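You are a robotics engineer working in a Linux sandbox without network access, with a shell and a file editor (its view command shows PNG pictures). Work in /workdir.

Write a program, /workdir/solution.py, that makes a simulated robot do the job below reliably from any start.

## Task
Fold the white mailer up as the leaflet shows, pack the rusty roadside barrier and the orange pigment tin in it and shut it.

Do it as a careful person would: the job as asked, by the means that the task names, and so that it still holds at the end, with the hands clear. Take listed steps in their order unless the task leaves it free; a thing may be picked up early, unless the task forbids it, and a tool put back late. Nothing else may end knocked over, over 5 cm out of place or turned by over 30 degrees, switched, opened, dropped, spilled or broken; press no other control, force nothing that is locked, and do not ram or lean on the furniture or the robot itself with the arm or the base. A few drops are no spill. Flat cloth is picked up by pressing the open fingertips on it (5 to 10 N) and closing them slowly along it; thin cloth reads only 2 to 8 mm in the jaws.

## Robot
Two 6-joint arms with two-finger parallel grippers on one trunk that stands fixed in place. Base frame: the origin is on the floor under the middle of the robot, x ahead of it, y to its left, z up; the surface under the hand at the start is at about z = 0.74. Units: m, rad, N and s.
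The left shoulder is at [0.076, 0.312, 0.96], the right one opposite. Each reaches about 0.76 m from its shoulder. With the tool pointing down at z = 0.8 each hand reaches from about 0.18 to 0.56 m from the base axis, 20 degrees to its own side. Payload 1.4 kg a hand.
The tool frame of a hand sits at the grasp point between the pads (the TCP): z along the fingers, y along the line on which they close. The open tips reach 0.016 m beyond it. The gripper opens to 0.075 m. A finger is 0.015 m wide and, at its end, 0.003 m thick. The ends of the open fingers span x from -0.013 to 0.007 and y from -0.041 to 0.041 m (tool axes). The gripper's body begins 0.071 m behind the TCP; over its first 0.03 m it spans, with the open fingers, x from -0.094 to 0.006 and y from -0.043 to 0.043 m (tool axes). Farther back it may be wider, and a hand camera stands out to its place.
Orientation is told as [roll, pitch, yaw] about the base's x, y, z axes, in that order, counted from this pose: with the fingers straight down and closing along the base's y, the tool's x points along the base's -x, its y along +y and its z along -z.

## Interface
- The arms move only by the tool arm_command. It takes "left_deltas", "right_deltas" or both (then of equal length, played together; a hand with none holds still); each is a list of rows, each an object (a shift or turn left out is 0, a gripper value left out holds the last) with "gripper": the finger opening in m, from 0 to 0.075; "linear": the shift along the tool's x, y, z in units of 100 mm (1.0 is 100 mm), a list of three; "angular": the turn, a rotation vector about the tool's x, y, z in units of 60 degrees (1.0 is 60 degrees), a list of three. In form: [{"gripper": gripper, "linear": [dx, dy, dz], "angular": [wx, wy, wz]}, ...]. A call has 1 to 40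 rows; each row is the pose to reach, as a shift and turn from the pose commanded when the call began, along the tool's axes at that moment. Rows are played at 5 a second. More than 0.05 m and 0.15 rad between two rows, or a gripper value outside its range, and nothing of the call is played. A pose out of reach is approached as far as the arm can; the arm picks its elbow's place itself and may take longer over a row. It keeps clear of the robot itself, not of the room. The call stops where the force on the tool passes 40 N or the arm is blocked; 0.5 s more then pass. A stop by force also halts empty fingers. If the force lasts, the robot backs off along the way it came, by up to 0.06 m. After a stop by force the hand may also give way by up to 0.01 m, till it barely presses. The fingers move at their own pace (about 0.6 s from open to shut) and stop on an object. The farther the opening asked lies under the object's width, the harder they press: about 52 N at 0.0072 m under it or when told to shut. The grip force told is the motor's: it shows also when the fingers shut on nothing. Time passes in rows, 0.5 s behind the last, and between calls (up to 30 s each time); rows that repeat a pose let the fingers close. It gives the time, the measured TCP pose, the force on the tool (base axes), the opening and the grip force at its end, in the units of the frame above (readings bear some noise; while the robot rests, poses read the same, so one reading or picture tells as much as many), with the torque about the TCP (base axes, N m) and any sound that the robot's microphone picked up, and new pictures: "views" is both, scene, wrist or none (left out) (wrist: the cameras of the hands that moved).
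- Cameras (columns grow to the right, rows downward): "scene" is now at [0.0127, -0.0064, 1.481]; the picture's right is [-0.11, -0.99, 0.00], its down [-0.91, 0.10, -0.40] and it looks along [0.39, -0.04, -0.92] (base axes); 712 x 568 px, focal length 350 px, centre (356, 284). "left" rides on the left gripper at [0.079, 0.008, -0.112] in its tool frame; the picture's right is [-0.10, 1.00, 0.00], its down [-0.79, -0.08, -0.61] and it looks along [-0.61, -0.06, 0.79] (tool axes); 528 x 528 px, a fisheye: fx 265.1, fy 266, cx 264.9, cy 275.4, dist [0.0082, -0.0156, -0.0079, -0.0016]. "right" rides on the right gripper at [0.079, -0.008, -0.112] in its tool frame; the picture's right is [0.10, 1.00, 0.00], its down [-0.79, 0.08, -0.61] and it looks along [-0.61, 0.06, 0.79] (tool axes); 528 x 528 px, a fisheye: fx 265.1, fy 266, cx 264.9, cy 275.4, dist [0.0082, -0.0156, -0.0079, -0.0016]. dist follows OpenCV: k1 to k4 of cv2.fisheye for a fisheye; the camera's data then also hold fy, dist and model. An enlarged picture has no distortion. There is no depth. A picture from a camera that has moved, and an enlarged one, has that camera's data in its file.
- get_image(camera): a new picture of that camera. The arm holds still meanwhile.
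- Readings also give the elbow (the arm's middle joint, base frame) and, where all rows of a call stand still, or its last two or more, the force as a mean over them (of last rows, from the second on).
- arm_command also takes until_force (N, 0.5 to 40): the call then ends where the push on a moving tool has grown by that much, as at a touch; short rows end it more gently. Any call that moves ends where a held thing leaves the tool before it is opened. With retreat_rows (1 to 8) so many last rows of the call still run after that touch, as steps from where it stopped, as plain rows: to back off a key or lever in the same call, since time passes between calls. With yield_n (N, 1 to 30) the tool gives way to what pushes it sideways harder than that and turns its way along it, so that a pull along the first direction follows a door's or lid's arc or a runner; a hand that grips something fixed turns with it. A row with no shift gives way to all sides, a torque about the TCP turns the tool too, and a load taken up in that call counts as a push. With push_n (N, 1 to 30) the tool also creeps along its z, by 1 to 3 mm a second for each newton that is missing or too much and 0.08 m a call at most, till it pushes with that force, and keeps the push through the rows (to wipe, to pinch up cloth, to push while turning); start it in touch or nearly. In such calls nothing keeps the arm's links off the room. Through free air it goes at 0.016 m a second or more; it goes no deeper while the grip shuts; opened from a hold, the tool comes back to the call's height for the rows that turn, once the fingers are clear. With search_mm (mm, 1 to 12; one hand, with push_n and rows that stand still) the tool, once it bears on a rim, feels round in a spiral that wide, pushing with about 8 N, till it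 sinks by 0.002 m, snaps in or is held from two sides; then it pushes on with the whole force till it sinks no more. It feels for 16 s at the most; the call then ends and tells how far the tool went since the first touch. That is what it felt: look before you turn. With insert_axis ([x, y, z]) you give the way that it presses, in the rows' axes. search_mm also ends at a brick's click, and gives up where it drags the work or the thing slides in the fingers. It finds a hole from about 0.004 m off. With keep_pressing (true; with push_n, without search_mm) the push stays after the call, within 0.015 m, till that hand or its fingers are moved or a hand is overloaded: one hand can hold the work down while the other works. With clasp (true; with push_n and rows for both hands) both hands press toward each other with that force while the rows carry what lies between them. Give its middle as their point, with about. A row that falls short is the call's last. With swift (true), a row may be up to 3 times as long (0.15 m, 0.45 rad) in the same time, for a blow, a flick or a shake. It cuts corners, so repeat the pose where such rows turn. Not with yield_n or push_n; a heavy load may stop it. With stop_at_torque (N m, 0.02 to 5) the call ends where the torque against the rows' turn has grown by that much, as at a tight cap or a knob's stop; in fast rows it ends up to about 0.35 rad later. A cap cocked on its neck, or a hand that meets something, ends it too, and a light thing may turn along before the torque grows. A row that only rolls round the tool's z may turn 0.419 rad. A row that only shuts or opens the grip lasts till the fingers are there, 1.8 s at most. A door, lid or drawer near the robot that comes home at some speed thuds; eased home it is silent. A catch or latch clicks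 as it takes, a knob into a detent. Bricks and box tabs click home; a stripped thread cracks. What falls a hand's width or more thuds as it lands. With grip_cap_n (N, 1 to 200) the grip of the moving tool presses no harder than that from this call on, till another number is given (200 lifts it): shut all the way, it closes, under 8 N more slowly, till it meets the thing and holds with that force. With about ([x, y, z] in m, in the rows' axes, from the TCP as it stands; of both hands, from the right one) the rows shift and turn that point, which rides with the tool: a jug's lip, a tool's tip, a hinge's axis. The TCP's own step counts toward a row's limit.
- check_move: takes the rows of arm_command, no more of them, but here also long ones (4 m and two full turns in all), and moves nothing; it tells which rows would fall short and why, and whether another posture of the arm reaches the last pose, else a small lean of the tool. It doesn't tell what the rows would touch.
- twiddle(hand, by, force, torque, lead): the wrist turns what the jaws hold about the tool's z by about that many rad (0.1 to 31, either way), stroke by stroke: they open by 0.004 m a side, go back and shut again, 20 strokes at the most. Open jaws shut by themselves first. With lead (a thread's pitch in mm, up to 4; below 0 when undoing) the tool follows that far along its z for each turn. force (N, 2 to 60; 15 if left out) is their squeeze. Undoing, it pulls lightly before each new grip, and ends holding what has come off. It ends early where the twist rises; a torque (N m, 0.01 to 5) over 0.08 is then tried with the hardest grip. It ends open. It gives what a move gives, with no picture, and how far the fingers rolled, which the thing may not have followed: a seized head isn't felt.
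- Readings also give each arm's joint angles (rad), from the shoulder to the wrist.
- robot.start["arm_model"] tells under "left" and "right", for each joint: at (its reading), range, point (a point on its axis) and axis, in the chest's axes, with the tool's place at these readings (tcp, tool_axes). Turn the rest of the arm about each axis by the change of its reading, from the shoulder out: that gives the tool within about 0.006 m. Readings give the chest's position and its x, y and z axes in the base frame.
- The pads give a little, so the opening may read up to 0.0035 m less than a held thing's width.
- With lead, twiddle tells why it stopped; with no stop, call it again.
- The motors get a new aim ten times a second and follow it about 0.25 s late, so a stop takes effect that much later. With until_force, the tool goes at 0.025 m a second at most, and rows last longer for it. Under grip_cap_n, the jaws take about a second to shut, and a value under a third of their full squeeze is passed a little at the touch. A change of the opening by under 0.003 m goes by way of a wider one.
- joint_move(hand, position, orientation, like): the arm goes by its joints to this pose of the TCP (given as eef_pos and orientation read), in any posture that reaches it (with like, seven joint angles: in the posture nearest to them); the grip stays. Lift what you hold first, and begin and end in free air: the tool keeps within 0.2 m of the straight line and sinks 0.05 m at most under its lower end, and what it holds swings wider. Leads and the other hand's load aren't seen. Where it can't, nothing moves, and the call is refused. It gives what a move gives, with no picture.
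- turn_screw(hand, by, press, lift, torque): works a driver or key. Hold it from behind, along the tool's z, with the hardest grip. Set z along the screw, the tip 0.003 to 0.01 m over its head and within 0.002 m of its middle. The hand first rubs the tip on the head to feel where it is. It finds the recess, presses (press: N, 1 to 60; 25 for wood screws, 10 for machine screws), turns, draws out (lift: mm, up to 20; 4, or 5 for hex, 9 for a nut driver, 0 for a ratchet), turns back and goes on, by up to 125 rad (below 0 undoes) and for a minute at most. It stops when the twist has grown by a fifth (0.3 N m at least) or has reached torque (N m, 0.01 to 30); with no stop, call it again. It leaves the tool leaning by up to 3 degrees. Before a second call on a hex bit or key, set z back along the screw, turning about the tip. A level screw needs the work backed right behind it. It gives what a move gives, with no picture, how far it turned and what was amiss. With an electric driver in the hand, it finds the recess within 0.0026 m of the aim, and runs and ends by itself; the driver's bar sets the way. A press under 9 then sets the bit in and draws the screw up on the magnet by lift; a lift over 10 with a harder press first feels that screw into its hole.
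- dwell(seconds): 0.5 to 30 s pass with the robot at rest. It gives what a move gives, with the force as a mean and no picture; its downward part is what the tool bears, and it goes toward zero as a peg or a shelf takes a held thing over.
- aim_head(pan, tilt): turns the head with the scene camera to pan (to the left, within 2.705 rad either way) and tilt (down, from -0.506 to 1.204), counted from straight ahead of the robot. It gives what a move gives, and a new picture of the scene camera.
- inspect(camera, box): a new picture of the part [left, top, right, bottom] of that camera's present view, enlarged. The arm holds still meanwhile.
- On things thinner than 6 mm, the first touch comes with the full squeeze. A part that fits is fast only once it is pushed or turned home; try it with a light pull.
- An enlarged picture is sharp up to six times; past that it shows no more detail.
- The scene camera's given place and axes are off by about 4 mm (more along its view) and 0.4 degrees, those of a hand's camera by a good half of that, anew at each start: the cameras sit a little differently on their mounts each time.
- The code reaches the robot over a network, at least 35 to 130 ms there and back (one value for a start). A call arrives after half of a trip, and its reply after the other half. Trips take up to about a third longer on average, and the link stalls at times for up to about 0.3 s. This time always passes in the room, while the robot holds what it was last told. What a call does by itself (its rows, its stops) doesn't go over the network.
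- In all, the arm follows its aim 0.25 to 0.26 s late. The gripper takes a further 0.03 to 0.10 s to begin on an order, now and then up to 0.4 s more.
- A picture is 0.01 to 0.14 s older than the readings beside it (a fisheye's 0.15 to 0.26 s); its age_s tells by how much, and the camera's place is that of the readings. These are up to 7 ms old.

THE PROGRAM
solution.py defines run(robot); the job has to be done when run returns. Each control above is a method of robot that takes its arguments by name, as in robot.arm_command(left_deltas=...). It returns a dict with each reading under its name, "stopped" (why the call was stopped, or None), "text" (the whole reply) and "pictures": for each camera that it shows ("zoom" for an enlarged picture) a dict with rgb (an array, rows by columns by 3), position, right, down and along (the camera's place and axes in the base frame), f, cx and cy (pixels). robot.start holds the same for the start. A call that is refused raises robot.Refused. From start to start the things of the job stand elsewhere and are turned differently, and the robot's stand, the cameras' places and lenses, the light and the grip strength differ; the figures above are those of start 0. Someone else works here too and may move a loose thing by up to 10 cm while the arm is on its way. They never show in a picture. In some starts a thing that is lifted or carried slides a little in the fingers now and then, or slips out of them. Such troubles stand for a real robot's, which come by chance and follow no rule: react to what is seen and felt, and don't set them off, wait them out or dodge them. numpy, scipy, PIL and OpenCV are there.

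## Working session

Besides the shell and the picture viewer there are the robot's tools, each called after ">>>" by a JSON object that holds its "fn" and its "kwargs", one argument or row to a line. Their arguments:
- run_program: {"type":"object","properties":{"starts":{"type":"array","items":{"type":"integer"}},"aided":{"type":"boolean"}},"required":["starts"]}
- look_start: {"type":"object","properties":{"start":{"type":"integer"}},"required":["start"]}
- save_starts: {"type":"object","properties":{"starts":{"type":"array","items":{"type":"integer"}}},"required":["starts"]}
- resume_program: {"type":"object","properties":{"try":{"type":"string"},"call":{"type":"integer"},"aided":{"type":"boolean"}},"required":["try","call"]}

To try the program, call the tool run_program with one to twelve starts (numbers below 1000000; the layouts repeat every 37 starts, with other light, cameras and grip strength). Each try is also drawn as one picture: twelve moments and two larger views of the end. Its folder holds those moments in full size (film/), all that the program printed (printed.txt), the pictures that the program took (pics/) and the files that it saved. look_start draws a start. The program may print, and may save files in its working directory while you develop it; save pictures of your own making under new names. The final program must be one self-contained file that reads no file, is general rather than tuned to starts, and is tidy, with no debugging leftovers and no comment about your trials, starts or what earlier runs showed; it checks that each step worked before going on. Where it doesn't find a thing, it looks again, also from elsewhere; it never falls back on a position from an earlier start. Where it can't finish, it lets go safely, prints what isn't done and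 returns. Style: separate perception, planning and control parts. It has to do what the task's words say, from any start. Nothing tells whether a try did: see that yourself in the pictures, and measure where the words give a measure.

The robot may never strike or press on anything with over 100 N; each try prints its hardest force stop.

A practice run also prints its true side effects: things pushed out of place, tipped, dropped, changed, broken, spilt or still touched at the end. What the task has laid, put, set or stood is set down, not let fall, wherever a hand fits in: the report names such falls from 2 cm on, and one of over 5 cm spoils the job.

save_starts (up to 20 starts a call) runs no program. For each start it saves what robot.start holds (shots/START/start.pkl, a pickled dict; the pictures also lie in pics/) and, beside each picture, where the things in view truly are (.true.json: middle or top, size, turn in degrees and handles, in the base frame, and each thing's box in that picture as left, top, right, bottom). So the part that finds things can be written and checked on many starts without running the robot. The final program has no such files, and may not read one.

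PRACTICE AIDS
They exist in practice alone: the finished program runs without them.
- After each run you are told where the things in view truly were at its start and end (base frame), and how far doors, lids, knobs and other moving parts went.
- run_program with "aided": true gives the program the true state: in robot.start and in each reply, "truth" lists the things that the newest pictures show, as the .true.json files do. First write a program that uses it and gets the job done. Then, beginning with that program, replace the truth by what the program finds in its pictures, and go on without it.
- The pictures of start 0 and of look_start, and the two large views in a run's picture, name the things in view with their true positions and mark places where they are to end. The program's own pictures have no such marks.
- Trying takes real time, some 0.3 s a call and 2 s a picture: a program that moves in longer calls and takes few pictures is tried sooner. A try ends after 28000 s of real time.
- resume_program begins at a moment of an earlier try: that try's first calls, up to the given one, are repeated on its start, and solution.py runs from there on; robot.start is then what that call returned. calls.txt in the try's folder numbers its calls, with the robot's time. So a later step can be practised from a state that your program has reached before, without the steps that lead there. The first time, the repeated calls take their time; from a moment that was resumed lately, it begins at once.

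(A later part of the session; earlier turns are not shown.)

```bash
cd /workdir; cat dev/core.py dev/model.py
```

```text
import copy

import numpy as np
import cv2
from scipy.optimize import least_squares
from scipy.spatial.transform import Rotation

DOWN = np.diag([-1.0, 1.0, -1.0])
UP = np.array([0.0, 0.0, 1.0])
HANDS = ("left", "right")
MM = 0.001
TABLE = 0.74
OPEN = 75.0


def unit(v):
    v = np.asarray(v, float)
    return v / np.linalg.norm(v, axis=-1, keepdims=True)


def column(v):
    return np.asarray(v, float)[..., None]


def vector(*parts):
    return np.stack(np.broadcast_arrays(*parts), -1).astype(float)


def sind(degrees):
    return np.sin(np.radians(degrees))


def cosd(degrees):
    return np.cos(np.radians(degrees))


def turned(R, v):
    return np.einsum("...ij,...j->...i", R, v)


def rot(axis, angle):
    return cv2.Rodrigues(unit(axis) * float(angle))[0]


def rotvec(R):
    return Rotation.from_matrix(R).as_rotvec()


def from_rpy(rpy):
    return Rotation.from_euler("xyz", rpy).as_matrix() @ DOWN


def to_rpy(R):
    return Rotation.from_matrix(R @ DOWN).as_euler("xyz")


def tool_frame(z, y):
    z = unit(z)
    y = unit(y - z * np.sum(y * z, -1, keepdims=True))
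    return np.stack(np.broadcast_arrays(np.cross(y, z), y, z), -1)


class Kinematics:
    """One arm in closed form. Its angles are swing, shoulder, elbow, wrist pitch, wrist yaw and roll."""

    UPPER, FORE, FORE_BEND, WRIST = 0.264, np.hypot(0.245, 0.06), np.arctan2(0.06, 0.245), 0.074
    SHOULDER = np.array([0.02, 0.96])
    TCP = np.array([0.044, 0.0, 0.1663])
    LOW = np.radians([-145, -88, 2, -88, -88, -118])
    HIGH = np.radians([145, 118, 175, 88, 88, 118])
    STIFFNESS = np.array([80.0, 80.0, 80.0, 10.0, 10.0, 10.0])
    FLEX = np.array([0.0, 0.0, 0.0, 0.012, 0.012, 0.012])
    FRICTION = np.radians([0.08, 0.42, 0.33, 0.18, 0.2, 0.22])

    def __init__(self, hand):
        self.side = 1 if hand == "left" else -1
        self.base = np.array([0.06, 0.3 * self.side, 0.0])

    def from_reading(self, angles):
        swing, shoulder, _, elbow, pitch, yaw, roll = angles
        return np.array([-self.side * swing, shoulder, elbow, pitch, self.side * (yaw - np.pi / 2), -self.side * roll])

    def forward(self, q):
        """The TCP, the tool's axes, and a point and the axis of each joint."""
        q = np.asarray(q, float)[..., None]
        swing, shoulder, elbow, pitch, yaw, roll = (q[..., i, :] for i in range(6))
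        ahead = np.concatenate([np.cos(swing), np.sin(swing), 0 * swing], -1)
        across = np.cross(UP, ahead)

        def dipped(angle):
            return ahead * np.cos(angle) - UP * np.sin(angle)
        fore = shoulder + elbow - np.pi / 2
        link, back = dipped(fore + pitch), dipped(fore + pitch - np.pi / 2)
        points = [self.base + 0 * ahead, self.base + ahead * self.SHOULDER[0] + UP * self.SHOULDER[1]]
        points.append(points[-1] + self.UPPER * dipped(shoulder - np.pi / 2))
        points.append(points[-1] + self.FORE * dipped(fore - self.FORE_BEND))
        points += [points[-1] + self.WRIST * link] * 2
        z = link * np.cos(yaw) + across * np.sin(yaw)
        x = -back * np.cos(roll) - np.cross(z, back) * np.sin(roll)
        R = np.stack([x, np.cross(z, x), z], -1)
        axes = [UP + 0 * ahead, across, across, across, back, z]
        return points[-1] + R @ self.TCP, R, np.stack(points, -2), np.stack(axes, -2)

    def inverse(self, p, R):
        """The angles for a pose, and how far (rad) they keep from the limits; below 0 it is out of reach."""
        wrist = p - R @ self.TCP - self.base
        swing = np.arctan2(wrist[..., 1], wrist[..., 0])
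        ahead = np.stack([np.cos(swing), np.sin(swing), 0 * swing], -1)
        z = R[..., 2]
        yaw = np.arcsin(np.clip(np.sum(z * np.cross(UP, ahead), -1), -1, 1))
        dip = (np.arctan2(-z[..., 2], np.sum(z * ahead, -1)) + np.pi / 2) % (2 * np.pi) - np.pi / 2
        back = ahead * np.sin(dip)[..., None] + UP * np.cos(dip)[..., None]
        roll = np.arctan2(-np.sum(np.cross(z, back) * R[..., 0], -1), -np.sum(back * R[..., 0], -1))
        out = np.hypot(wrist[..., 0], wrist[..., 1]) - self.WRIST * np.cos(dip) - self.SHOULDER[0]
        rise = wrist[..., 2] + self.WRIST * np.sin(dip) - self.SHOULDER[1]
        span = np.hypot(out, rise)
        bend = np.arccos(np.clip((span ** 2 - self.UPPER ** 2 - self.FORE ** 2) / (2 * self.UPPER * self.FORE), -1, 1))
        shoulder = np.arctan2(out, rise) - np.arctan2(self.FORE * np.sin(bend), self.UPPER + self.FORE * np.cos(bend))
        elbow = bend + self.FORE_BEND
        q = np.stack([swing, shoulder, elbow, dip - (shoulder + elbow - np.pi / 2), yaw, roll], -1)
        margin = np.minimum(q - self.LOW, self.HIGH - q).min(-1)
        return q, np.minimum(margin, (self.UPPER + self.FORE - 0.004 - span) * 6)

    def torques(self, q, point, force, moment=(0, 0, 0)):
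        """What a force at a point of the tool (tool axes, from the TCP) and a moment do to each joint."""
        p, R, points, axes = self.forward(q)
        return np.cross(axes, (p + turned(R, point))[..., None, :] - points) @ force + axes @ moment

    def sag(self, q):
        return self.FLEX * self.torques(q, np.array([-0.044, 0.0, -0.096]), -8.8 * UP)

CARD = 0.003


def arc(centre, radius, start, end, count=6):
    a = np.radians(np.linspace(start, end, count))
    return list(zip(centre[0] + radius * np.cos(a), centre[1] + radius * np.sin(a)))


def mirrored(half):
    """The whole of a line that is given on its +X side."""
    return half + [(-x, y) for x, y in half[::-1]]


class Panel:
    """A stiff piece of the blank: its crease and its cut edges, in millimetres on the flat blank."""

    def __init__(self, name, parent, pivot, outward, cuts, outline=None):
        self.name, self.parent = name, parent
        self.pivot = np.r_[pivot, 0.0] / 1000
        self.outward = np.r_[outward, 0.0]
        self.axis = np.cross(self.outward, UP)
        self.along = np.abs(self.axis) * (-1 if outward[0] and pivot[1] > 0 else 1)
        self.outline = np.array(outline or cuts[0], float) / 1000
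        self.cuts = [np.array(c, float) / 1000 for c in cuts]
        self.corner = self.outline.min(0)
        size = np.ceil((self.outline.max(0) - self.corner) * 2000).astype(int) + 1
        self.mask = np.zeros(size[::-1], np.uint8)
        cv2.fillPoly(self.mask, [np.round((self.outline - self.corner) * 2000).astype(np.int32)], 1)

    def holds(self, xy):
        i = np.round((xy - self.corner) * 2000).astype(int)
        inside = ((i >= 0) & (i < self.mask.shape[::-1])).all(-1)
        inside[inside] = self.mask[i[inside][:, 1], i[inside][:, 0]] > 0
        return inside


def blank_panels():
    """X runs along the front wall, Y toward the lid, from the middle of the floor."""
    front_edge = mirrored([(94.8, -126.9)] + arc((0, -126.9), 10.8, 0, 75, 4))
    panels = [
        Panel("floor", None, (0, 0), (1, 0), [], mirrored([(98.3, -61.5), (98.3, 61.5)])),
        Panel("front", "floor", (0, -61.5), (0, -1), [front_edge], front_edge + [(-94.8, -61.5), (94.8, -61.5)]),
        Panel("back", "floor", (0, 61.5), (0, 1), [], mirrored([(94.8, 61.5), (94.8, 126.5)])),
        Panel("lid", "back", (0, 126.5), (0, 1), [], mirrored([(87.5, 126.5), (87.5, 246.5)])),
        Panel("flap", "lid", (0, 246.5), (0, 1), [mirrored([(83.1, 248.5)] + arc((61.1, 285), 22, 0, 90))]),
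    ]
    for side, s in (("left", -1), ("right", 1)):
        def line(points, t=1):
            return [(s * x, t * y) for x, y in points]

        def both(points):
            return line(points) + line(points[::-1], -1)
        for end, t in (("front", -1), ("back", 1)):
            ear = line([(97, 65), (149.5, 65), (153.5, 69), (153.5, 109), (128.5, 122.8), (97, 124.8)], t)
            panels.append(Panel(f"{side} {end} ear", end, (s * 94.8, t * 94.5), (s, 0), [ear],
                                line([(94.8, 65)], t) + ear + line([(94.8, 125)], t)))
        inner = both([(170.1, 59), (234.7, 56.3)])
        rim = line([(171, 59), (234.7, 56.3), (234.7, 45)])
        wing = line([(89, 129.5), (104, 134.4), (120, 146.3), (133, 162), (144, 181), (144, 221.2), (89, 241)])
        panels += [
            Panel(side + " wall", "floor", (s * 98.3, 0), (s, 0),
                  [line([(99, 63.3), (163.3, 63.3)], t) for t in (1, -1)], both([(98.3, 63.3), (163.3, 63.3)])),
            Panel(side + " top", side + " wall", (s * 163.3, 0), (s, 0), [], both([(163.3, 59), (170.1, 59)])),
            Panel(side + " inner", side + " top", (s * 170.1, 0), (s, 0),
                  [rim, both([(234.7, 19)]), [(x, -y) for x, y in rim]], inner),
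            Panel(side + " wing", "lid", (s * 87.5, 185), (s, 0), [wing],
                  line([(87.5, 129)]) + wing + line([(87.5, 242)])),
        ]
    return panels


PANELS = blank_panels()
INDEX = {p.name: i for i, p in enumerate(PANELS)}


def ancestry():
    table = np.zeros((len(PANELS), len(PANELS)), bool)
    for i, p in enumerate(PANELS[1:], 1):
        table[i] = table[INDEX[p.parent]]
        table[i, i] = True
    return table


CARRIED_BY = ancestry()


class Mailer:
    """Where the floor lies and how far each crease is folded; frames take the flat blank to each panel's place."""

    def __init__(self, origin, R, angles=None):
        self.origin, self.R = np.array(origin, float), np.array(R, float)
        self.angles = np.zeros(len(PANELS)) if angles is None else np.array(angles, float)
        self.yaw = np.degrees(np.arctan2(self.R[1, 0], self.R[0, 0]))
        self.frames = [(self.R, self.origin + self.R[:, 2] * CARD / 2)]
        for p, angle in zip(PANELS[1:], self.angles[1:]):
            R, t = self.frames[INDEX[p.parent]]
            fold = rot(p.axis, angle)
            self.frames.append((R @ fold, t + R @ (p.pivot - fold @ p.pivot)))

    def __getitem__(self, name):
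        return float(np.degrees(self.angles[INDEX[name]]))

    def folded(self, changes):
        angles = self.angles.copy()
        for name, degrees in changes.items():
            angles[INDEX[name]] = np.radians(degrees)
        return Mailer(self.origin, self.R, angles)

    def latched(self, side):
        return self[side + " wall"] > 80 and self[side + " top"] > 70

    def locked(self):
        """The creases that a side holds fast once it is rolled in, with their angles."""
        angles = {}
        for side in filter(self.latched, HANDS):
            angles.update({name: 90 for name in INDEX if name.startswith(side) and "wing" not in name}, front=86, back=87)
        return angles

    def laid(self, x, y, yaw):
        return Mailer([x, y, TABLE], rot(UP, np.radians(yaw)), self.angles)

    def toward(self, other, share):
        turn = cv2.Rodrigues(rotvec(other.R @ self.R.T) * share)[0]
        return Mailer(self.origin + share * (other.origin - self.origin), turn @ self.R,
                      self.angles + share * (other.angles - self.angles))

    def at(self, x, y, z=0.0):
        """The point so many millimetres from the floor's middle, in the mailer's axes."""
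        return self.origin + self.way(x, y, z) * MM

    def way(self, x, y, z=0.0):
        return vector(x, y, z) @ self.R.T

    def axes(self, name):
        """A panel's directions: along its crease (with X, or Y, or down once it stands), away from it, and inside."""
        panel, R = PANELS[INDEX[name]], self.frames[INDEX[name]][0]
        return R @ panel.along, R @ panel.outward, R[:, 2]

    def on(self, name, along, out, inside=0.0):
        """The point so many millimetres from the middle of a panel's crease, in the panel's directions."""
        R, t = self.frames[INDEX[name]]
        return t + R @ PANELS[INDEX[name]].pivot + vector(along, out, inside) @ np.array(self.axes(name)) * MM


def sprung_back(folded):
    """The angle at which a crease comes to rest after it was folded so far."""
    return max(0.0, 0.6 * (folded - 16))


def crease_moment(name, rest, angle):
    """What it takes (N m) to hold a crease that rested at one angle at another."""
    panel = PANELS[INDEX[name]]
    length = np.ptp(panel.outline @ panel.axis[:2])
    rest = max(rest, 0.0)
    return (1.3 if "wall" in name else 0.7) * length * np.clip((angle - rest) / (rest / 1.5 + 16), 0, 1)


def rim_of(mailer):
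    """Points round all the panels."""
    rims = [np.linspace(p.outline, np.roll(p.outline, 1, 0), 4 if len(p.outline) < 8 else 1, endpoint=False)
            for p in PANELS]
    return np.vstack([rim.reshape(-1, 2) @ R[:, :2].T + t for rim, (R, t) in zip(rims, mailer.frames)])
```

```bash
cd /workdir; cat dev/plan.py
```

```text
def hand_balls():
    """Balls that fill the hand, in tool axes: x, y, z, radius, and the finger (-1 or 1) that each rides on."""
    balls = []
    for depth, count in ((1.5, 2), (8, 3), (16, 3), (25, 4), (36, 4), (48, 4), (62, 5), (76, 5)):
        radius = 1.5 + depth / 8
        far = np.interp(depth, (0, 56, 71), (-5, -55, -95))
        balls += [(x, s * radius, 16 - depth, radius, s) for s in (-1, 1)
                  for x in np.linspace(7 - radius, far + 1.4 * radius, count)]
    balls += [(x, y, -86, 17, 0) for x in (-81, -57, -33, -9) for y in (-31, 0, 31)]
    balls += [(-44, 0, z, 33, 0) for z in (-115, -140)]
    balls += [(x, 0, -95 - 0.4 * x, 10, 0) for x in (15, 32, 49, 66)] + [(85, 0, -125, 21, 0)]
    return np.array(balls) * [MM, MM, MM, MM, 1]


HAND = hand_balls()
LINKS = np.array([(4, 0, 0, 36), (4, -30, 0, 38), (4, -9, 63, 40), (3, 0, 0, 48), (3, -55, 15, 45), (3, -115, 38, 48),
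                  (3, -197, 34, 58), (2, 0, 0, 56), (2, -90, 0, 44)]) * [1, MM, MM, MM]
RADII = np.r_[HAND[:, 3], LINKS[:, 3]]
FINGERS = np.r_[HAND[:, 4] != 0, np.zeros(len(LINKS), bool)]
TIPS = FINGERS * np.where(np.r_[HAND[:, 2], LINKS[:, 3]] > 0.005, 1.0, 0.004)
PALM = np.r_[(HAND[:, 2] > -0.11) & (HAND[:, 4] == 0), np.zeros(len(LINKS))] * 0.016
SLACK = np.where(FINGERS, 0.006, 0.016)


def arm_balls(kin, q, opening):
    p, R, points, axes = kin.forward(q)
    local = HAND[:, :3] + HAND[:, 4:] * [0, opening * MM / 2, 0]
    end = LINKS[:, 0].astype(int)
    along = unit(points[..., end, :] - points[..., end - 1, :])
    links = points[..., end, :] + along * LINKS[:, 1:2] + np.cross(along, axes[..., 1:2, :]) * LINKS[:, 2:3]
    return np.concatenate([p[..., None, :] + local @ np.swapaxes(R, -1, -2), links], -2)


def panel_fields():
    """For each panel the distance to its outline on a millimetre grid round its middle."""
    grid = np.stack(np.meshgrid(np.arange(-160, 161), np.arange(-160, 161), indexing="ij"), -1) * MM
    middles = np.array([np.r_[(p.outline.min(0) + p.outline.max(0)) / 2, 0] for p in PANELS])
    fields = [cv2.distanceTransform((~p.holds(grid + m[:2])).astype(np.uint8), cv2.DIST_L2, 5) * MM
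              for p, m in zip(PANELS, middles)]
    return middles, np.array(fields)


MIDDLES, FIELDS = panel_fields()


def card_gaps(mailer, points):
    """The distance of each point from each panel."""
    R, t = (np.array(v) for v in zip(*mailer.frames))
    local = (points @ R - (np.einsum("pi,pij->pj", t, R) + MIDDLES)[:, None]).astype(np.float32)
    i = np.clip(local[..., :2] * 1000 + 160.5, 0, 320).astype(np.int32)
    aside = FIELDS[np.arange(len(PANELS))[:, None], i[..., 0], i[..., 1]]
    return np.hypot(aside, np.maximum(np.abs(local[..., 2]) - CARD / 2, 0))


class Block:
    """A box, turned by the yaw and leaning along its length."""

    def __init__(self, centre, size, yaw=0.0, lean=0.0):
        self.centre, self.half, self.yaw = np.array(centre, float), np.array(size, float) / 2, yaw
        self.R = rot(UP, yaw) @ rot((0, 1, 0), lean)

    def gaps(self, points):
        beyond = np.abs((points - self.centre) @ self.R) - self.half
        return np.linalg.norm(np.maximum(beyond, 0), axis=-1) + np.minimum(beyond.max(-1), 0)


TRUNK = [Block((0.045, 0, 0.66), (0.23, 0.82, 0.46)), Block((0, 0, 1.2), (0.14, 0.14, 0.7)),
         Block((0.06, 0.3, 0.93), (0.13, 0.13, 0.16)), Block((0.06, -0.3, 0.93), (0.13, 0.13, 0.16))]


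class Step:
    """A point of the tool (tip: mm, tool axes) at a place, the mailer's state, and the push and the moment given there."""

    def __init__(self, place, R, tip, opening, mailer, touch=(), push=(0, 0, 0), speed=0.05, moment=(0, 0, 0)):
        self.R, self.tip, self.opening, self.mailer = R, np.asarray(tip, float) * MM, opening, mailer
        self.p = place - turned(R, self.tip)
        self.touch, self.push, self.speed = touch, np.asarray(push, float), speed
        self.moment = np.asarray(moment, float)


class Room:
    """What the hands must keep clear of."""

    def __init__(self):
        self.blocks = {}
        self.near, self.far, self.right, self.left = 0.0, 1.0, -1.0, 1.0

    def on_table(self, points):
        """How far within the table's edges these points lie."""
        x, y = points[..., 0], points[..., 1]
        return np.minimum(np.minimum(x - self.near, self.far - x), np.minimum(y - self.right, self.left - y))

    def mailer_gaps(self, mailer, poses):
        """How far the mailer, laid at each (x, y, yaw), keeps from other things and from falling off the table."""
        rim = (rim_of(mailer) - mailer.origin) @ mailer.R
        points = np.vstack([rim, [0, 0.02, 0]])
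        x, y, yaw = np.moveaxis(poses[..., None, :], -1, 0)
        c, s = cosd(yaw), sind(yaw)
        points = vector(x + c * points[:, 0] - s * points[:, 1], y + s * points[:, 0] + c * points[:, 1],
                        TABLE + points[:, 2])
        gap = self.on_table(points[..., -1, :]) - 0.045
        for block in self.blocks.values():
            gap = np.minimum(gap, block.gaps(points).min(-1))
        return gap

    def gaps(self, balls, mailer, touch=(), others=None):
        """How far each ball keeps from everything, in units of its slack."""
        gap = balls[..., 2] - TABLE + np.where(FINGERS & ("table" in touch), 1.0, 0.0)
        if "footing" in touch:
            gap = np.minimum(gap, np.where(TIPS > 0.5, self.on_table(balls) - 0.003, 1.0))
        for name, block in self.blocks.items():
            gap = np.minimum(gap, block.gaps(balls) + np.where(FINGERS & (name in touch), 1.0, 0.0))
        for block in TRUNK:
            gap[..., :-3] = np.minimum(gap[..., :-3], block.gaps(balls[..., :-3, :]))
        if mailer is not None:
            card = card_gaps(mailer, balls.reshape(-1, 3)).reshape((-1,) + balls.shape[:-1])
            card[[INDEX[name] for name in touch if name in INDEX]] += FINGERS
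            card[[INDEX[name[:-5]] for name in touch if name.endswith(" face")]] += TIPS
            card[[INDEX[name[:-1]] for name in touch if name.endswith("!")]] += PALM
            gap = np.minimum(gap, card.min(0))
        if others is not None:
            centres, radii, flat = (v.astype(np.float32) for v in (*others, balls.reshape(-1, 3)))
            apart = np.sum(flat ** 2, 1)[:, None] + np.sum(centres ** 2, 1) - 2 * flat @ centres.T
            gap = np.minimum(gap, (np.sqrt(np.maximum(apart, 0)) - radii - 0.008).min(1).reshape(gap.shape))
        return (gap - RADII) / SLACK


def steps_of(stroke):
    return [step for part in stroke.values() for step in part]


class Planner:
    def __init__(self, room):
        self.room = room
        self.kin = {hand: Kinematics(hand) for hand in HANDS}
        self.random = np.random.default_rng(0)

    def swept(self, hand, steps):
        """The balls of an arm all along its steps, as an obstacle for the other arm."""
        kin = self.kin[hand]
        keep = ~FINGERS | (np.arange(len(RADII)) % 3 == 0)
        balls = [arm_balls(kin, kin.inverse(s.p, s.R)[0], s.opening)[keep] for s in steps]
        balls, radii = np.concatenate(balls), np.tile(RADII[keep], len(steps))
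        distinct = np.unique(np.round(np.c_[balls, radii] / 0.014), axis=0, return_index=True)[1]
        return balls[distinct], radii[distinct]

    def judge(self, hand, steps, cost, others, shortlist):
        """Adds what the joint limits and the gaps cost; only the most hopeful few are checked for gaps."""
        kin, count = self.kin[hand], len(cost)
        p = np.stack([np.broadcast_to(s.p, (count, 3)) for s in steps])
        R = np.stack([np.broadcast_to(s.R, (count, 3, 3)) for s in steps])
        q, margin = kin.inverse(p, R)
        leap = np.abs(np.diff(q, axis=0)).max((0, 2)) > 1.5 if len(steps) > 1 else False
        margin = np.where(leap, -1.0, margin.min(0))
        cost = cost + 10 * np.maximum(1 - margin / 0.2, 0) ** 2 + 100 * (margin < 0.01)
        order = np.argsort(cost)[:shortlist]
        gap = np.min([self.room.gaps(arm_balls(kin, q[i, order], s.opening), s.mailer, s.touch,
                                     None if i and np.array_equal(q[i], q[i - 1]) else others)
                      for i, s in enumerate(steps)], 0)
        crowding = np.maximum(1 - gap, 0) ** 2
        return order, cost[order] + 10 * crowding.max(1) + 10 * crowding.mean(1) + 100 * (gap.min(1) < 0)

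    def choose(self, hand, build, ranges, others=None, rounds=5):
        """The best values for build(**values); a range is (low, high) or (low, high, liked, how far off costs 1).

        Gives the cost and the values. From a cost of 100 on, the stroke can't be done.
        """
        low, high, liked, leeway = np.array([(*r, 0, np.inf)[:4] for r in ranges.values()], float).T
        values = self.random.uniform(low, high, (600, len(low)))
        for i in range(rounds):
            cost = np.sum(((values - liked) / leeway) ** 2, 1)
            steps = steps_of(build(**dict(zip(ranges, values.T))))
            order, cost = self.judge(hand, steps, cost, others, 40 if i else 150)
            best = values[order[np.argsort(cost)[:5]]]
            mutants = best[self.random.integers(0, 5, 35)] + self.random.normal(size=(35, len(low))) * (
                high - low) * 0.15 * 0.6 ** i
            values = np.vstack([best, np.clip(mutants, low, high)])
        return cost.min(), dict(zip(ranges, best[0]))

    def route(self, hand, start, goal, opening, mailer, others):
        """Joint angles to pass through on a free way from start to goal, or None."""
        kin = self.kin[hand]

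        def gaps(q):
            return self.room.gaps(arm_balls(kin, q, opening), mailer, (), others).min(-1)

        def free(way):
            for a, b in zip(way[:-1], way[1:]):
                q = np.linspace(a, b, int(np.abs(b - a).max() / 0.035) + 2)
                need = np.minimum(0.8, np.minimum(*(g - 0.2 + np.abs(q - end).max(1) * 10 for g, end in ends)))
                if (gaps(q) < need).any():
                    return False
            return True
        ends = [(gaps(q), q) for q in (start, goal)]
        if free([start, goal]):
            return [goal]
        for count, scatter in ((1, 0.2), (2, 0.2), (1, 0.5), (2, 0.4), (2, 0.7)):
            share = self.random.uniform(0, 1, (300, 1, 1)) if count == 1 else np.array([[[0.05], [0.95]]])
            vias = start + share * (goal - start) + self.random.normal(size=(300, count, 6)) * scatter
            vias = np.clip(vias, kin.LOW + 0.1, kin.HIGH - 0.1)
            vias = vias[(gaps(vias) > 1.5).all(1) & (vias[..., 2] > 0.6).all(1)]
            ways = [np.vstack([start, via, goal]) for via in vias]
            ways.sort(key=lambda way: np.linalg.norm(np.diff(way, axis=0) * [2, 2, 2, 1, 1, 0.5], axis=1).sum())
            for way in ways[:50]:
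                if free(way):
                    return list(way[1:])
        return None

    def slide_way(self, mailer, goal):
        """Poses (x, y, yaw) by which the mailer gets to the goal clear of all else, or None."""
        start = np.r_[mailer.origin[:2], mailer.yaw]
        turn = (goal[2] - start[2] + 180) % 360 - 180
        ends = vector(*goal[:2], start[2] + turn - np.sign(turn) * 360 * (np.arange(400) % 4 == 3))
        shares = np.linspace(0, 1, 25)[1:, None, None]
        bulges = self.random.normal(size=(2, 400, 3)) * [0.07, 0.12, 20] * np.linspace(0, 1, 400)[:, None]
        ways = start + shares * (ends - start) + np.sin(np.pi * shares) * (bulges[0] + (2 * shares - 1) * bulges[1])
        gap = self.room.mailer_gaps(mailer, ways)
        cost = np.linalg.norm(np.diff(ways, axis=0) * [1, 1, 0.003], axis=2).sum(0)
        cost += 0.3 * np.mean(np.maximum(1 - gap / 0.03, 0) ** 2, 0)
        cost += np.mean(np.maximum(np.abs(ways[..., 0] - 0.38) - 0.06, 0), 0) * 5
        cost += 100 * (gap.min(0) < min(0.004, self.room.mailer_gaps(mailer, start) - 0.002))
        return ways[:, cost.argmin()] if cost.min() < 100 else None

    def places(self, mailer, liked, count=16):
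        """Poses (x, y, yaw) at which the mailer lies clear of all else, from the nearest to the liked one on."""
        astray = self.random.normal(size=(800, 3)) * np.linspace(0, 2.5, 800)[:, None]
        astray = astray[np.argsort(np.linalg.norm(astray, axis=1))]
        poses = liked + astray * [0.025, 0.05, 14]
        chosen = []
        for i in np.flatnonzero(self.room.mailer_gaps(mailer, poses) > 0.015):
            if all(np.linalg.norm(astray[i] - astray[k]) > 0.9 for k in chosen):
                chosen.append(i)
        return poses[chosen[:count]]

    def lookouts(self, hand, mailer, count):
        """Postures, as unlike as may be, from which the hand's camera sees the mailer well."""
        kin, n = self.kin[hand], 6000
        p = mailer.origin + self.random.uniform((-0.2, -0.25, 0.09), (0.1, 0.25, 0.17), (n, 3))
        R = leaning(mailer, *self.random.uniform((-45, -45, -180), (45, 45, 180), (n, 3)).T)
        q, margin = kin.inverse(p, R)
        camera, sight = p + R @ [0.08, 0, -0.11], R @ [-0.45, 0, 0.89]
        aside = np.linalg.norm(camera + sight * (TABLE - camera[:, 2:]) / sight[:, 2:] - mailer.at(0, 40), axis=1)
        q = q[np.argsort(aside + (margin < 0.15) + (sight[:, 2] > -0.5))[:min(300, np.sum(margin > 0.15) // 4)]]
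        q = q[self.room.gaps(arm_balls(kin, q, OPEN), mailer).min(1) > 2.5]
        chosen = [q[0]]
        while len(chosen) < count:
            apart = np.linalg.norm((q[:, None] - chosen) * [2, 2, 2, 1.5, 1.5, 0.7], axis=2)
            chosen.append(q[apart.min(1).argmax()])
        return chosen[:1] + sorted(chosen[1:], key=lambda posture: posture[5])
```

```bash
cd /workdir; cat dev/strokes.py dev/moves.py
```

```text
TIP = (1, 0, 16)
FLIP = (-1, 1)
LENGTHS = {"front": 65.4, "inner": 64.6, "wing": 56.5, "flap": 60.5, "ear": 58.7, "lid": 150.0}


def between(states, step=12.0):
    """These states of the mailer with others between, no more than so many degrees or millimetres apart."""
    way = [states[0]]
    for a, b in zip(states[:-1], states[1:]):
        change = max(np.degrees(np.abs(b.angles - a.angles).sum() + np.linalg.norm(rotvec(b.R @ a.R.T))),
                     np.linalg.norm(b.origin - a.origin) / MM / 2)
        count = max(1, int(np.ceil(change / step)))
        way += [a.toward(b, (i + 1) / count) for i in range(count)]
    return way


def flat_on(mailer, name, pitch, flip, lean=0.0):
    """Tool axes with the pads flat on a panel folded farther by the lean, pointing at its crease but for the pitch."""
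    along, out, inside = mailer.axes(name)
    c, s = column(cosd(lean)), column(sind(lean))
    out, inside = c * out + s * inside, c * inside - s * out
    return tool_frame(column(sind(pitch)) * along - column(cosd(pitch)) * out, column(np.sign(flip)) * inside)


def drawn_back(step, distances, opening, mailer=None, touch=None):
    return [Step(step.p - step.R[..., 2] * d * MM, step.R, (0, 0, 0), opening, mailer or step.mailer,
                 step.touch if touch is None else touch) for d in distances]


def lowest_corner(R):
    return 1 + 5 * np.clip(-R[..., 2, 0] / 0.15, -1, 1)


def pinch_stroke(mailer, name, turn, along, pitch, flip, held=None, gap=2.5, press=26.0):
    """Pinches a panel that lies low between its edge and its crease, and tips it up about the inner fingertip."""
    parent, rest = PANELS[INDEX[name]].parent, mailer[name]
    flat = mailer.folded({name: 0})
    touch = ("table", "footing", name, parent, PANELS[INDEX[parent]].parent or parent)
    edge = LENGTHS[name.split()[-1]] * cosd(rest)
    gap = max(gap, (OPEN - edge) / 2 - 2)

    def step(lean, height, opening, state, push=0.0, share=1.0, speed=0.05):
        R = flat_on(mailer.folded({name: 90 + lean}), name, pitch, flip)
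        inner = edge + gap - OPEN if opening == OPEN else edge - opening
        place = flat.on(name, along, inner + (1 - share) * opening / 2, height + 1.5)
        return Step(place, R, vector(lowest_corner(R), share * np.sign(flip) * opening / 2, 16), opening, state,
                    touch, -push * UP, speed)
    tips = [step(lean, 0, held or OPEN - 2 * gap, mailer.folded({name: rest + lean}), press,
                 speed=0.003 if 0 < lean < 3 and rest < 5 else 0.03)
            for lean in (-2, *np.linspace(2, turn, 5))]
    after = mailer.folded({name: sprung_back(rest + turn)})
    return {"hover": [step(-3, 30 + 65 * sind(rest), OPEN, mailer), step(-3, 8, OPEN, mailer)],
            "land": [step(-3, 0, OPEN, mailer, speed=0.02), step(-3, -1, OPEN, mailer, press, 0.45, 0.03)],
            "tip": tips,
            "leave": [step(turn, 1, OPEN, after), step(turn / 2, 15, OPEN, after, speed=0.1),
                      step(-3, 30 + 65 * sind(after[name]), OPEN, after, speed=0.1)]}


def turning_force(state, crease, rest, place):
    """The push at this place that holds a crease at its angle."""
    _, out, inside = state.axes(crease)
    way = np.cross(np.cross(out, inside), np.mean(np.reshape(place, (-1, 3)), 0) - state.on(crease, 0, 0))
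    return way / (way @ way) * crease_moment(crease, rest, state[crease])


def grip_stroke(rest, states, name, along, out, pitch, flip, press=0.0, touch=(), lever=None, bearing=None):
    """Takes a raised panel between the pads, leads it through these states and lets go in the last.

    While a crease turns, the hand presses down with so many newtons, at the grip or at the bearing (X, Y).
    The lever is a crease that is turned by a push rather than by the pads' hold.
    """
    touch = (name, *touch)

    def step(state, force=0.0, aside=0.0):
        place = state.on(name, along, out, aside)
        push = turning_force(state, lever, rest[lever], place) if lever and force else 0
        return Step(place, flat_on(state, name, pitch, flip), TIP, 0, state, touch, push - force * UP,
                    moment=np.cross(state.at(*bearing) - place, -force * UP) if bearing else (0, 0, 0))
    span = LENGTHS[name.split()[-1]]
    corners = rest.on(name, np.array([-25, 25, 0]), np.array([span, span, 30]))
    astray = (corners - states[0].on(name, 0, 0)) @ states[0].axes(name)[2] / MM
    forces = [0.0] + [press * np.any(a.angles != b.angles) for a, b in zip(states[:-2], states[1:])] + [0.0]
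    return {"reach": drawn_back(step(states[0], aside=(astray.min() + astray.max()) / 2), (55, 35, 15, 0),
                                min(np.ptp(astray) + 28, OPEN), rest),
            "lead": [step(state, force) for state, force in zip(states, forces)],
            "leave": drawn_back(step(states[-1]), (0, 25, 50), 32)}


def flatten_stroke(mailer, name, along, out, pitch, flip, start=72, end=178):
    """Leads a wall upright in a grip, presses it on down with the outer fingertip and lets it come back."""
    rest, after = mailer[name], sprung_back(end)

    def step(angle, rested):
        state, slant = mailer.folded({name: angle}), angle - 88
        opening = 3 + (LENGTHS[name] + 8 - np.min(out)) * sind(slant)
        R = flat_on(mailer.folded({name: 88}), name, pitch * (1 - slant / 180), flip)
        place = state.on(name, along, out, -1.5)
        push = turning_force(state, name, rested, place)
        if rested == rest:
            push = push + state.axes(name)[2] * np.interp(angle, (88, 100, 140, 170), (0, 2.5, 3.5, 13))
        return Step(place, R, vector(1, -np.sign(flip) * opening / 2, 16), opening, state,
                    (name, "floor", "table"), push)
    up = grip_stroke(mailer, [mailer.folded({name: a}) for a in (start, 88)], name, along, out, pitch, flip)
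    ease = [step(a, after) for a in np.linspace(end, after, 5)[1:]]
    return {"reach": up["reach"], "lead": up["lead"], "press": [step(a, rest) for a in np.linspace(88, end, 7)[1:]],
            "ease": ease, "leave": drawn_back(ease[-1], (0, 25, 55), 36)}


def leaning(mailer, lean_x, lean_y, roll):
    """Tool axes with the hand leaning toward the mailer's X and Y, and the jaws turned from its X."""
    z = -mailer.way(np.tan(np.radians(lean_x)), np.tan(np.radians(lean_y)), 1.0)
    return tool_frame(z, mailer.way(cosd(roll), sind(roll)))


def pin_stroke(states, x, y, lean_x, lean_y, roll, press=20.0):
    """Presses the floor to the table with shut fingertips while the mailer goes through these states."""
    R = leaning(states[0], lean_x, lean_y, roll)
    flat = [name for name in ("floor", "back", "left wall", "right wall") if all(s[name] < 5 for s in states)]

    def step(state, height, push=0.0, speed=0.08):
        return Step(state.at(x, y, 3 + height), R, vector(lowest_corner(R), 0, 16), 0, state, ("table", *flat),
                    -push * UP, speed)
    return {"hover": drawn_back(step(states[0], 8), (60, 25, 0), 0),
            "land": [step(states[0], 0, 0, 0.02), step(states[0], -1, press, 0.03)],
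            "stay": [step(state, -1, press) for state in states[1:]],
            "leave": drawn_back(step(states[-1], 5), (0, 25, 60), 0)}


def clamp_stroke(states, side, along, out, pitch, flip, press=8.0):
    """Holds the mailer to the table by a side that is rolled in, while it goes through these states."""
    wall, mailer = side + " wall", states[0]
    R, place = flat_on(mailer, wall, pitch, flip), mailer.on(wall, along, out, 3.4)
    touch = [name for name in INDEX if name.startswith(side) and "wing" not in name]

    def step(state, force=0.0):
        return Step(place, R, TIP, 0, state, touch, -force * UP, moment=0.7 * np.cross(mailer.origin - place, -force * UP))
    return {"hover": drawn_back(step(mailer), (70, 45, 20, 0), 34), "land": [step(mailer), step(mailer, press)],
            "stay": [step(state, press) for state in states[1:]],
            "leave": [step(states[-1])] + drawn_back(step(states[-1]), (0, 30, 70), 34)}


def roll_stroke(mailer, side, along, pitch, tilt, seat=15.0, press=27.0):
    """Pushes a side wall up and its inner wall over with one fingertip, while the other comes to back the wall.

    Then the hand slides down till its body bears on the roll, whose tabs go home at a light squeeze.
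    """
    wall, top, roll = (f"{side} {part}" for part in ("wall", "top", "inner"))
    touch = wall, top, roll, side + " front ear", side + " back ear"
    flip = 1 if side == "right" else -1
    low, rest = mailer[wall], mailer[roll]

    def step(raised, rolled, lean, opening, out=39, push=(0, 0)):
        over = max(rolled - 140, 0) * 2.25
        state = mailer.folded({wall: raised, top: over, roll: rolled - over})
        return Step(state.on(roll, along, out, -1.5), flat_on(state, wall, pitch, flip, 90 - lean - raised),
                    vector(5, flip * opening / 2, 16), opening, state, touch,
                    push[0] * mailer.way(-flip, 0) - push[1] * UP, 0.05)
    home = mailer.folded({wall: 90, top: 90, roll: 90})

    def seated(height, force=0.0, opening=12):
        return Step(home.on(wall, seat - 63.5, 66.5 + height, 3.2), flat_on(home, wall, 46.5, flip), (3, 0, -71),
                    opening, home, (*touch, "floor", "table", *(name + "!" for name in (*touch, "front"))),
                    -force * UP, 0.03)
    return {"reach": drawn_back(step(low, rest, tilt, 20, 17), (45, 28, 12, 0), 20),
            "over": [step(low + 18, rest + 4, tilt, 20, 18, (1.5, 0)), step(low / 3 + 46, rest + 8, tilt, 34, 26, (1.5, 0)),
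                     step(70, rest + 10, tilt / 2 + 23, 48, 33, (1.5, 0)), step(83, rest / 2 + 42, 45, 60, 38, (1.5, 0.5)),
                     step(88, 92, 34, 51, push=(2, 1.5)), step(88, 110, 16, 42, push=(2, 3)),
                     step(88, 128, 0, 35, push=(1.5, 3.5))],
            "home": [step(89, total, 0, opening, push=(1.5, 4)) for total, opening in ((145, 27), (162, 19), (175, 13))],
            "seat": [seated(14, 3), seated(3, 4), seated(2, press / 2), seated(0, press)],
            "leave": [seated(height, opening=26) for height in (8, 40, 85)]}


def ajar(mailer, elevation, **more):
    """The mailer with its lid so many degrees short of shut."""
    return mailer.folded({"back": 90, "lid": 90 - elevation, **more})


def astride(state, name, rest, along, out, behind, pitch, flip, slant=0.0, lift=0.0, gap=0.0, press=0.0, wider=0.0):
    """One fingertip on the outside of a wing or the flap, bending it from its rest, and the other on the lid.

    The tips keep off by the lift, the one on the lid by the gap too; that one presses with so many newtons.
    """
    crease, lid = state.axes(name)[0], state.axes("lid")[2]
    tip = state.on(name, 0, out, -1.5 - lift)
    span = state.folded({name: 0}).on(name, -slant, -behind, -1.5 - lift - gap) - tip
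    inward = unit(np.cross(span, crease))
    inward = inward * np.sign(inward @ lid)
    across = unit(crease - span * (crease @ span) / (span @ span))
    R = tool_frame(column(cosd(pitch)) * inward + column(sind(pitch)) * across, column(np.sign(flip)) * span)
    opening = min(np.linalg.norm(span) / MM, OPEN - wider)
    corner = 1 + 6 * np.clip(R[..., 0] @ inward / 0.15, -1, 1)
    return Step(tip + column(along) * crease * MM, R, vector(corner, -np.sign(flip) * opening / 2, 16), opening + wider,
                state, (name + " face", "lid face"), turning_force(state, name, rest, tip) + press * lid, 0.03)


def wing_stroke(mailer, name, along, pitch, last_pitch, flip, out=28.0, behind=15.0, slant=22.0):
    """One hand's share in bending both wings under and bringing the lid down till they are inside."""
    rest, start = mailer[name], 180 - mailer["back"] - mailer["lid"]

    def step(elevation, share, **more):
        wings = {wing: mailer[wing] + share * (99 - mailer[wing]) for wing in ("left wing", "right wing")}
        lean = pitch + (last_pitch - pitch) * (start - elevation) / (start - 38)
        return astride(ajar(mailer, elevation, **wings), name, rest, along, out, behind, lean, flip, slant, **more)
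    first, ease = step(start, 0, lift=7, gap=2), step(38, 0.8, lift=4, wider=4)
    ease.push = np.zeros(3)
    return {"reach": drawn_back(first, (70, 45, 20, 0), first.opening, mailer),
            "close": [step(start, 0, gap=6), step(start, 0.5, gap=4), step(start - 2, 1)]
            + [step(e, 1, press=0.7) for e in np.linspace(start - 2, 38, 5)[1:]],
            "leave": drawn_back(ease, (0, 25, 55), ease.opening)}


def tuck_stroke(mailer, along, pitch, flip, out=38.0, behind=35.0):
    """Bends the flap under while the lid comes down, till the flap is inside the front wall."""
    start, rest = 180 - mailer["back"] - mailer["lid"], mailer["flap"]
    high = max(start - 4, 38)

    def step(elevation, flap, **more):
        return astride(ajar(mailer, elevation, flap=flap), "flap", rest, along, out, behind, pitch, flip, **more)
    first, ease = step(start, rest, lift=6, gap=14), step(21, 96, wider=10)
    ease.push = np.zeros(3)
    return {"reach": drawn_back(first, (50, 20, 0), first.opening, mailer),
            "close": [step(start, rest, gap=16), step(start - 2, (rest + 95) / 2, gap=9), step(high, 95, gap=2),
                      *(step(elevation, 116, press=1.5) for elevation in (high, 30, 21))],
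            "leave": drawn_back(ease, (0, 25, 60), ease.opening)}


def shut_stroke(mailer, x, out, lean_x, lean_y, roll, press=12.0):
    """Presses the lid down with shut fingertips."""
    R, start = leaning(mailer, lean_x, lean_y, roll), 180 - mailer["back"] - mailer["lid"]

    def step(elevation, height, push=0.0, speed=0.03):
        state = ajar(mailer, elevation, flap=90 + elevation / 2)
        return Step(state.on("lid", x, out, -1.5 - height), R, vector(lowest_corner(R), 0, 16), 0, state,
                    ("lid", "flap"), -push * UP, speed)
    return {"reach": drawn_back(step(start, 10), (50, 20, 0), 0),
            "close": [step(start, 0), step(start / 2, 0, 3), step(0, 0, 4), step(0, 0, press)],
            "leave": [step(0, 2), step(0, 25, speed=0.08), step(0, 70, speed=0.1)]}


class Move:
    """A stroke whose free values are yet to be chosen; build takes the mailer and those values."""

    def __init__(self, what, build, hands=HANDS, **ranges):
        self.what, self.build, self.hands, self.ranges = what, build, hands, ranges


class Plan:
    """A move with its hand and its values; called with the mailer, it gives the stroke."""

    def __init__(self, move, hand, cost, values):
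        self.move, self.hand, self.cost, self.values = move, hand, cost, values

    def __call__(self, mailer, **more):
        return self.move.build(mailer, **self.values, **more)


def through(mailer, changes):
    """The mailer's states as these changes, of creases or of its pose, are made one after the other."""
    states = [mailer]
    for change in changes:
        states.append(states[-1].folded(change) if isinstance(change, dict) else states[-1].laid(*change))
    return between(states[1:], 15)


SPOTS = {"front": (-80, 80), "inner": (-40, 40, 0, 60), "ear": (-4, 14, 5, 8)}
GRIPS = {"front": dict(along=(-75, 75, 0, 150), out=(22, 35), pitch=(-45, 45, 0, 40)),
         "inner": dict(along=(-45, 45, 0, 60), out=(25, 38), pitch=(-45, 45, 0, 40)),
         "ear": dict(along=(-12, 16), out=(18, 38), pitch=(-55, 125)),
         "flap": dict(along=(-55, 55, 0, 80), out=(28, 42), pitch=(-50, 50, 0, 40)),
         "wing": dict(along=(-24, -10), out=(26, 42), pitch=(20, 100))}


def pinch_move(name, hands=HANDS):
    def build(mailer, along, **values):
        beside_notch = np.sign(along) * (24 + 0.7 * np.abs(along)) if name == "front" else along
        return pinch_stroke(mailer, name, 48, beside_notch, **values)
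    return Move(f"the edge of the {name}", build, hands, along=SPOTS[name.split()[-1]], pitch=(-35, 35, 0, 12), flip=FLIP)


def bend_move(name, changes, press=3.0, hands=HANDS, touch=(), lever=None, bearing=None, **ranges):
    def build(mailer, **values):
        return grip_stroke(mailer, through(mailer, changes), name, press=press, touch=touch, lever=lever,
                           bearing=bearing, **values)
    return Move("the " + name, build, hands, **{**GRIPS[name.split()[-1]], **ranges}, flip=FLIP)


def back_ear_move(side):
    ear = side + " back ear"
    return bend_move(ear, [{ear: 60}, {ear: 154}, {ear: 95}], out=(20, 32), pitch=(-55, 55, 0, 45))


def back_wall_move(side, angle):
    ear = side + " back ear"
    return bend_move(ear, [{ear: 88}, {"back": angle}, {"back": sprung_back(angle) + 3}], 6.0, lever="back")


def front_ear_move(side):
    ear = side + " front ear"

    def build(mailer, **values):
        changes = [{ear: mailer[ear], "front": 88}, {ear: 160}, {ear: 90}, {"front": 90}]
        return grip_stroke(mailer, through(mailer, changes), ear, press=4.0, bearing=(0, -61.5), **values)
    return Move("the " + ear, build, along=(-8, 6), out=(28, 42), pitch=(55, 125, 90, 25), flip=FLIP)


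def side_move(side):
    wall, inner = side + " wall", side + " inner"
    return bend_move(inner, [{inner: 55}, {wall: 25, inner: 65}, {wall: 60, inner: 58}, {wall: 84, inner: 44},
                             {wall: 44, inner: 46}], 1.0, [side], (side + " back ear", side + " front ear"), wall)


def flatten_move(hand):
    return Move("the front wall", lambda mailer, **values: flatten_stroke(mailer, "front", **values), [hand],
                along=(-70, 70, 0, 60), out=(44, 48), pitch=(-30, 30, 0, 15), flip=FLIP)


def roll_move(side):
    return Move(f"the {side} roll", lambda mailer, **values: roll_stroke(mailer, side, **values), [side],
                along=(-30, 20), pitch=(0, 50), tilt=(46, 60, 56, 6))


def pin_move(hand, states=(), x=(-20, 62)):
    side = 1 if hand == "right" else -1
    return Move("the floor", lambda mailer, x, **values: pin_stroke([mailer, *states], side * x, **values), [hand],
                x=x, y=(-25, 50), lean_x=(-35, 35, 0, 20), lean_y=(-35, 35, 0, 20), roll=(-180, 180))


def side_pin_move(hand, states=()):
    return pin_move(hand, states, (110, 152))


def clamp_move(hand, states=()):
    return Move(f"the {hand} wall", lambda mailer, **values: clamp_stroke([mailer, *states], hand, **values), [hand],
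                along=(-30, 25), out=(25, 42), pitch=(10, 60, 25, 25), flip=FLIP)


def prop_move(hand, states=()):
    """Holds the back wall upright, and the mailer to the table, by a back ear."""
    ear = hand + " back ear"

    def build(mailer, **values):
        upright = through(mailer, [{ear: 88}, {"back": 90}])
        stroke = grip_stroke(mailer, upright + upright[-1:], ear, press=6.0, lever="back", bearing=(0, 61.5), **values)
        stroke["lead"].pop()
        held = stroke["lead"][-1]
        stroke["stay"] = [Step(held.p, held.R, (0, 0, 0), 0, state, held.touch) for state in (held.mailer, *states)]
        return stroke
    return Move("the " + ear, build, [hand], along=(-5, 18), out=(25, 42), pitch=(20, 80, 60, 25), flip=FLIP)


def slide_move(mailer, name, way):
    """Slides the mailer by a raised panel; the front wall is stood up on the way."""
    held = max(mailer[name], 62)
    changes = [{name: held}, {name: max(held, 90)}, *way[:-1:3], way[-1], {name: max(mailer[name], 54)}]
    return bend_move(name, changes, **({"pitch": (-55, 125)} if "ear" in name else {}))


def flap_move(angle):
    return bend_move("flap", [{}, {"flap": angle}, {"flap": sprung_back(angle) + 3}], 5.0, bearing=(0, 55))


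def wing_move(side, angle):
    wing = side + " wing"
    return bend_move(wing, [{}, {wing: angle}, {wing: sprung_back(angle) + 3}], 5.0, [side], bearing=(0, 55))


def wings_in_move(side):
    return Move(f"the {side} wing", lambda mailer, **values: wing_stroke(mailer, side + " wing", **values), [side],
                along=(-22, -12), pitch=(50, 88), last_pitch=(20, 80, 45, 30), flip=FLIP)


def tuck_move():
    return Move("the flap", tuck_stroke, along=(-45, 45, 0, 40), pitch=(-40, 40, 0, 25), flip=FLIP)


def shut_move():
    return Move("the lid", shut_stroke, x=(-40, 40, 0, 30), out=(85, 105), lean_x=(-30, 30, 0, 20),
                lean_y=(-30, 15, 0, 20), roll=(-180, 180))
```

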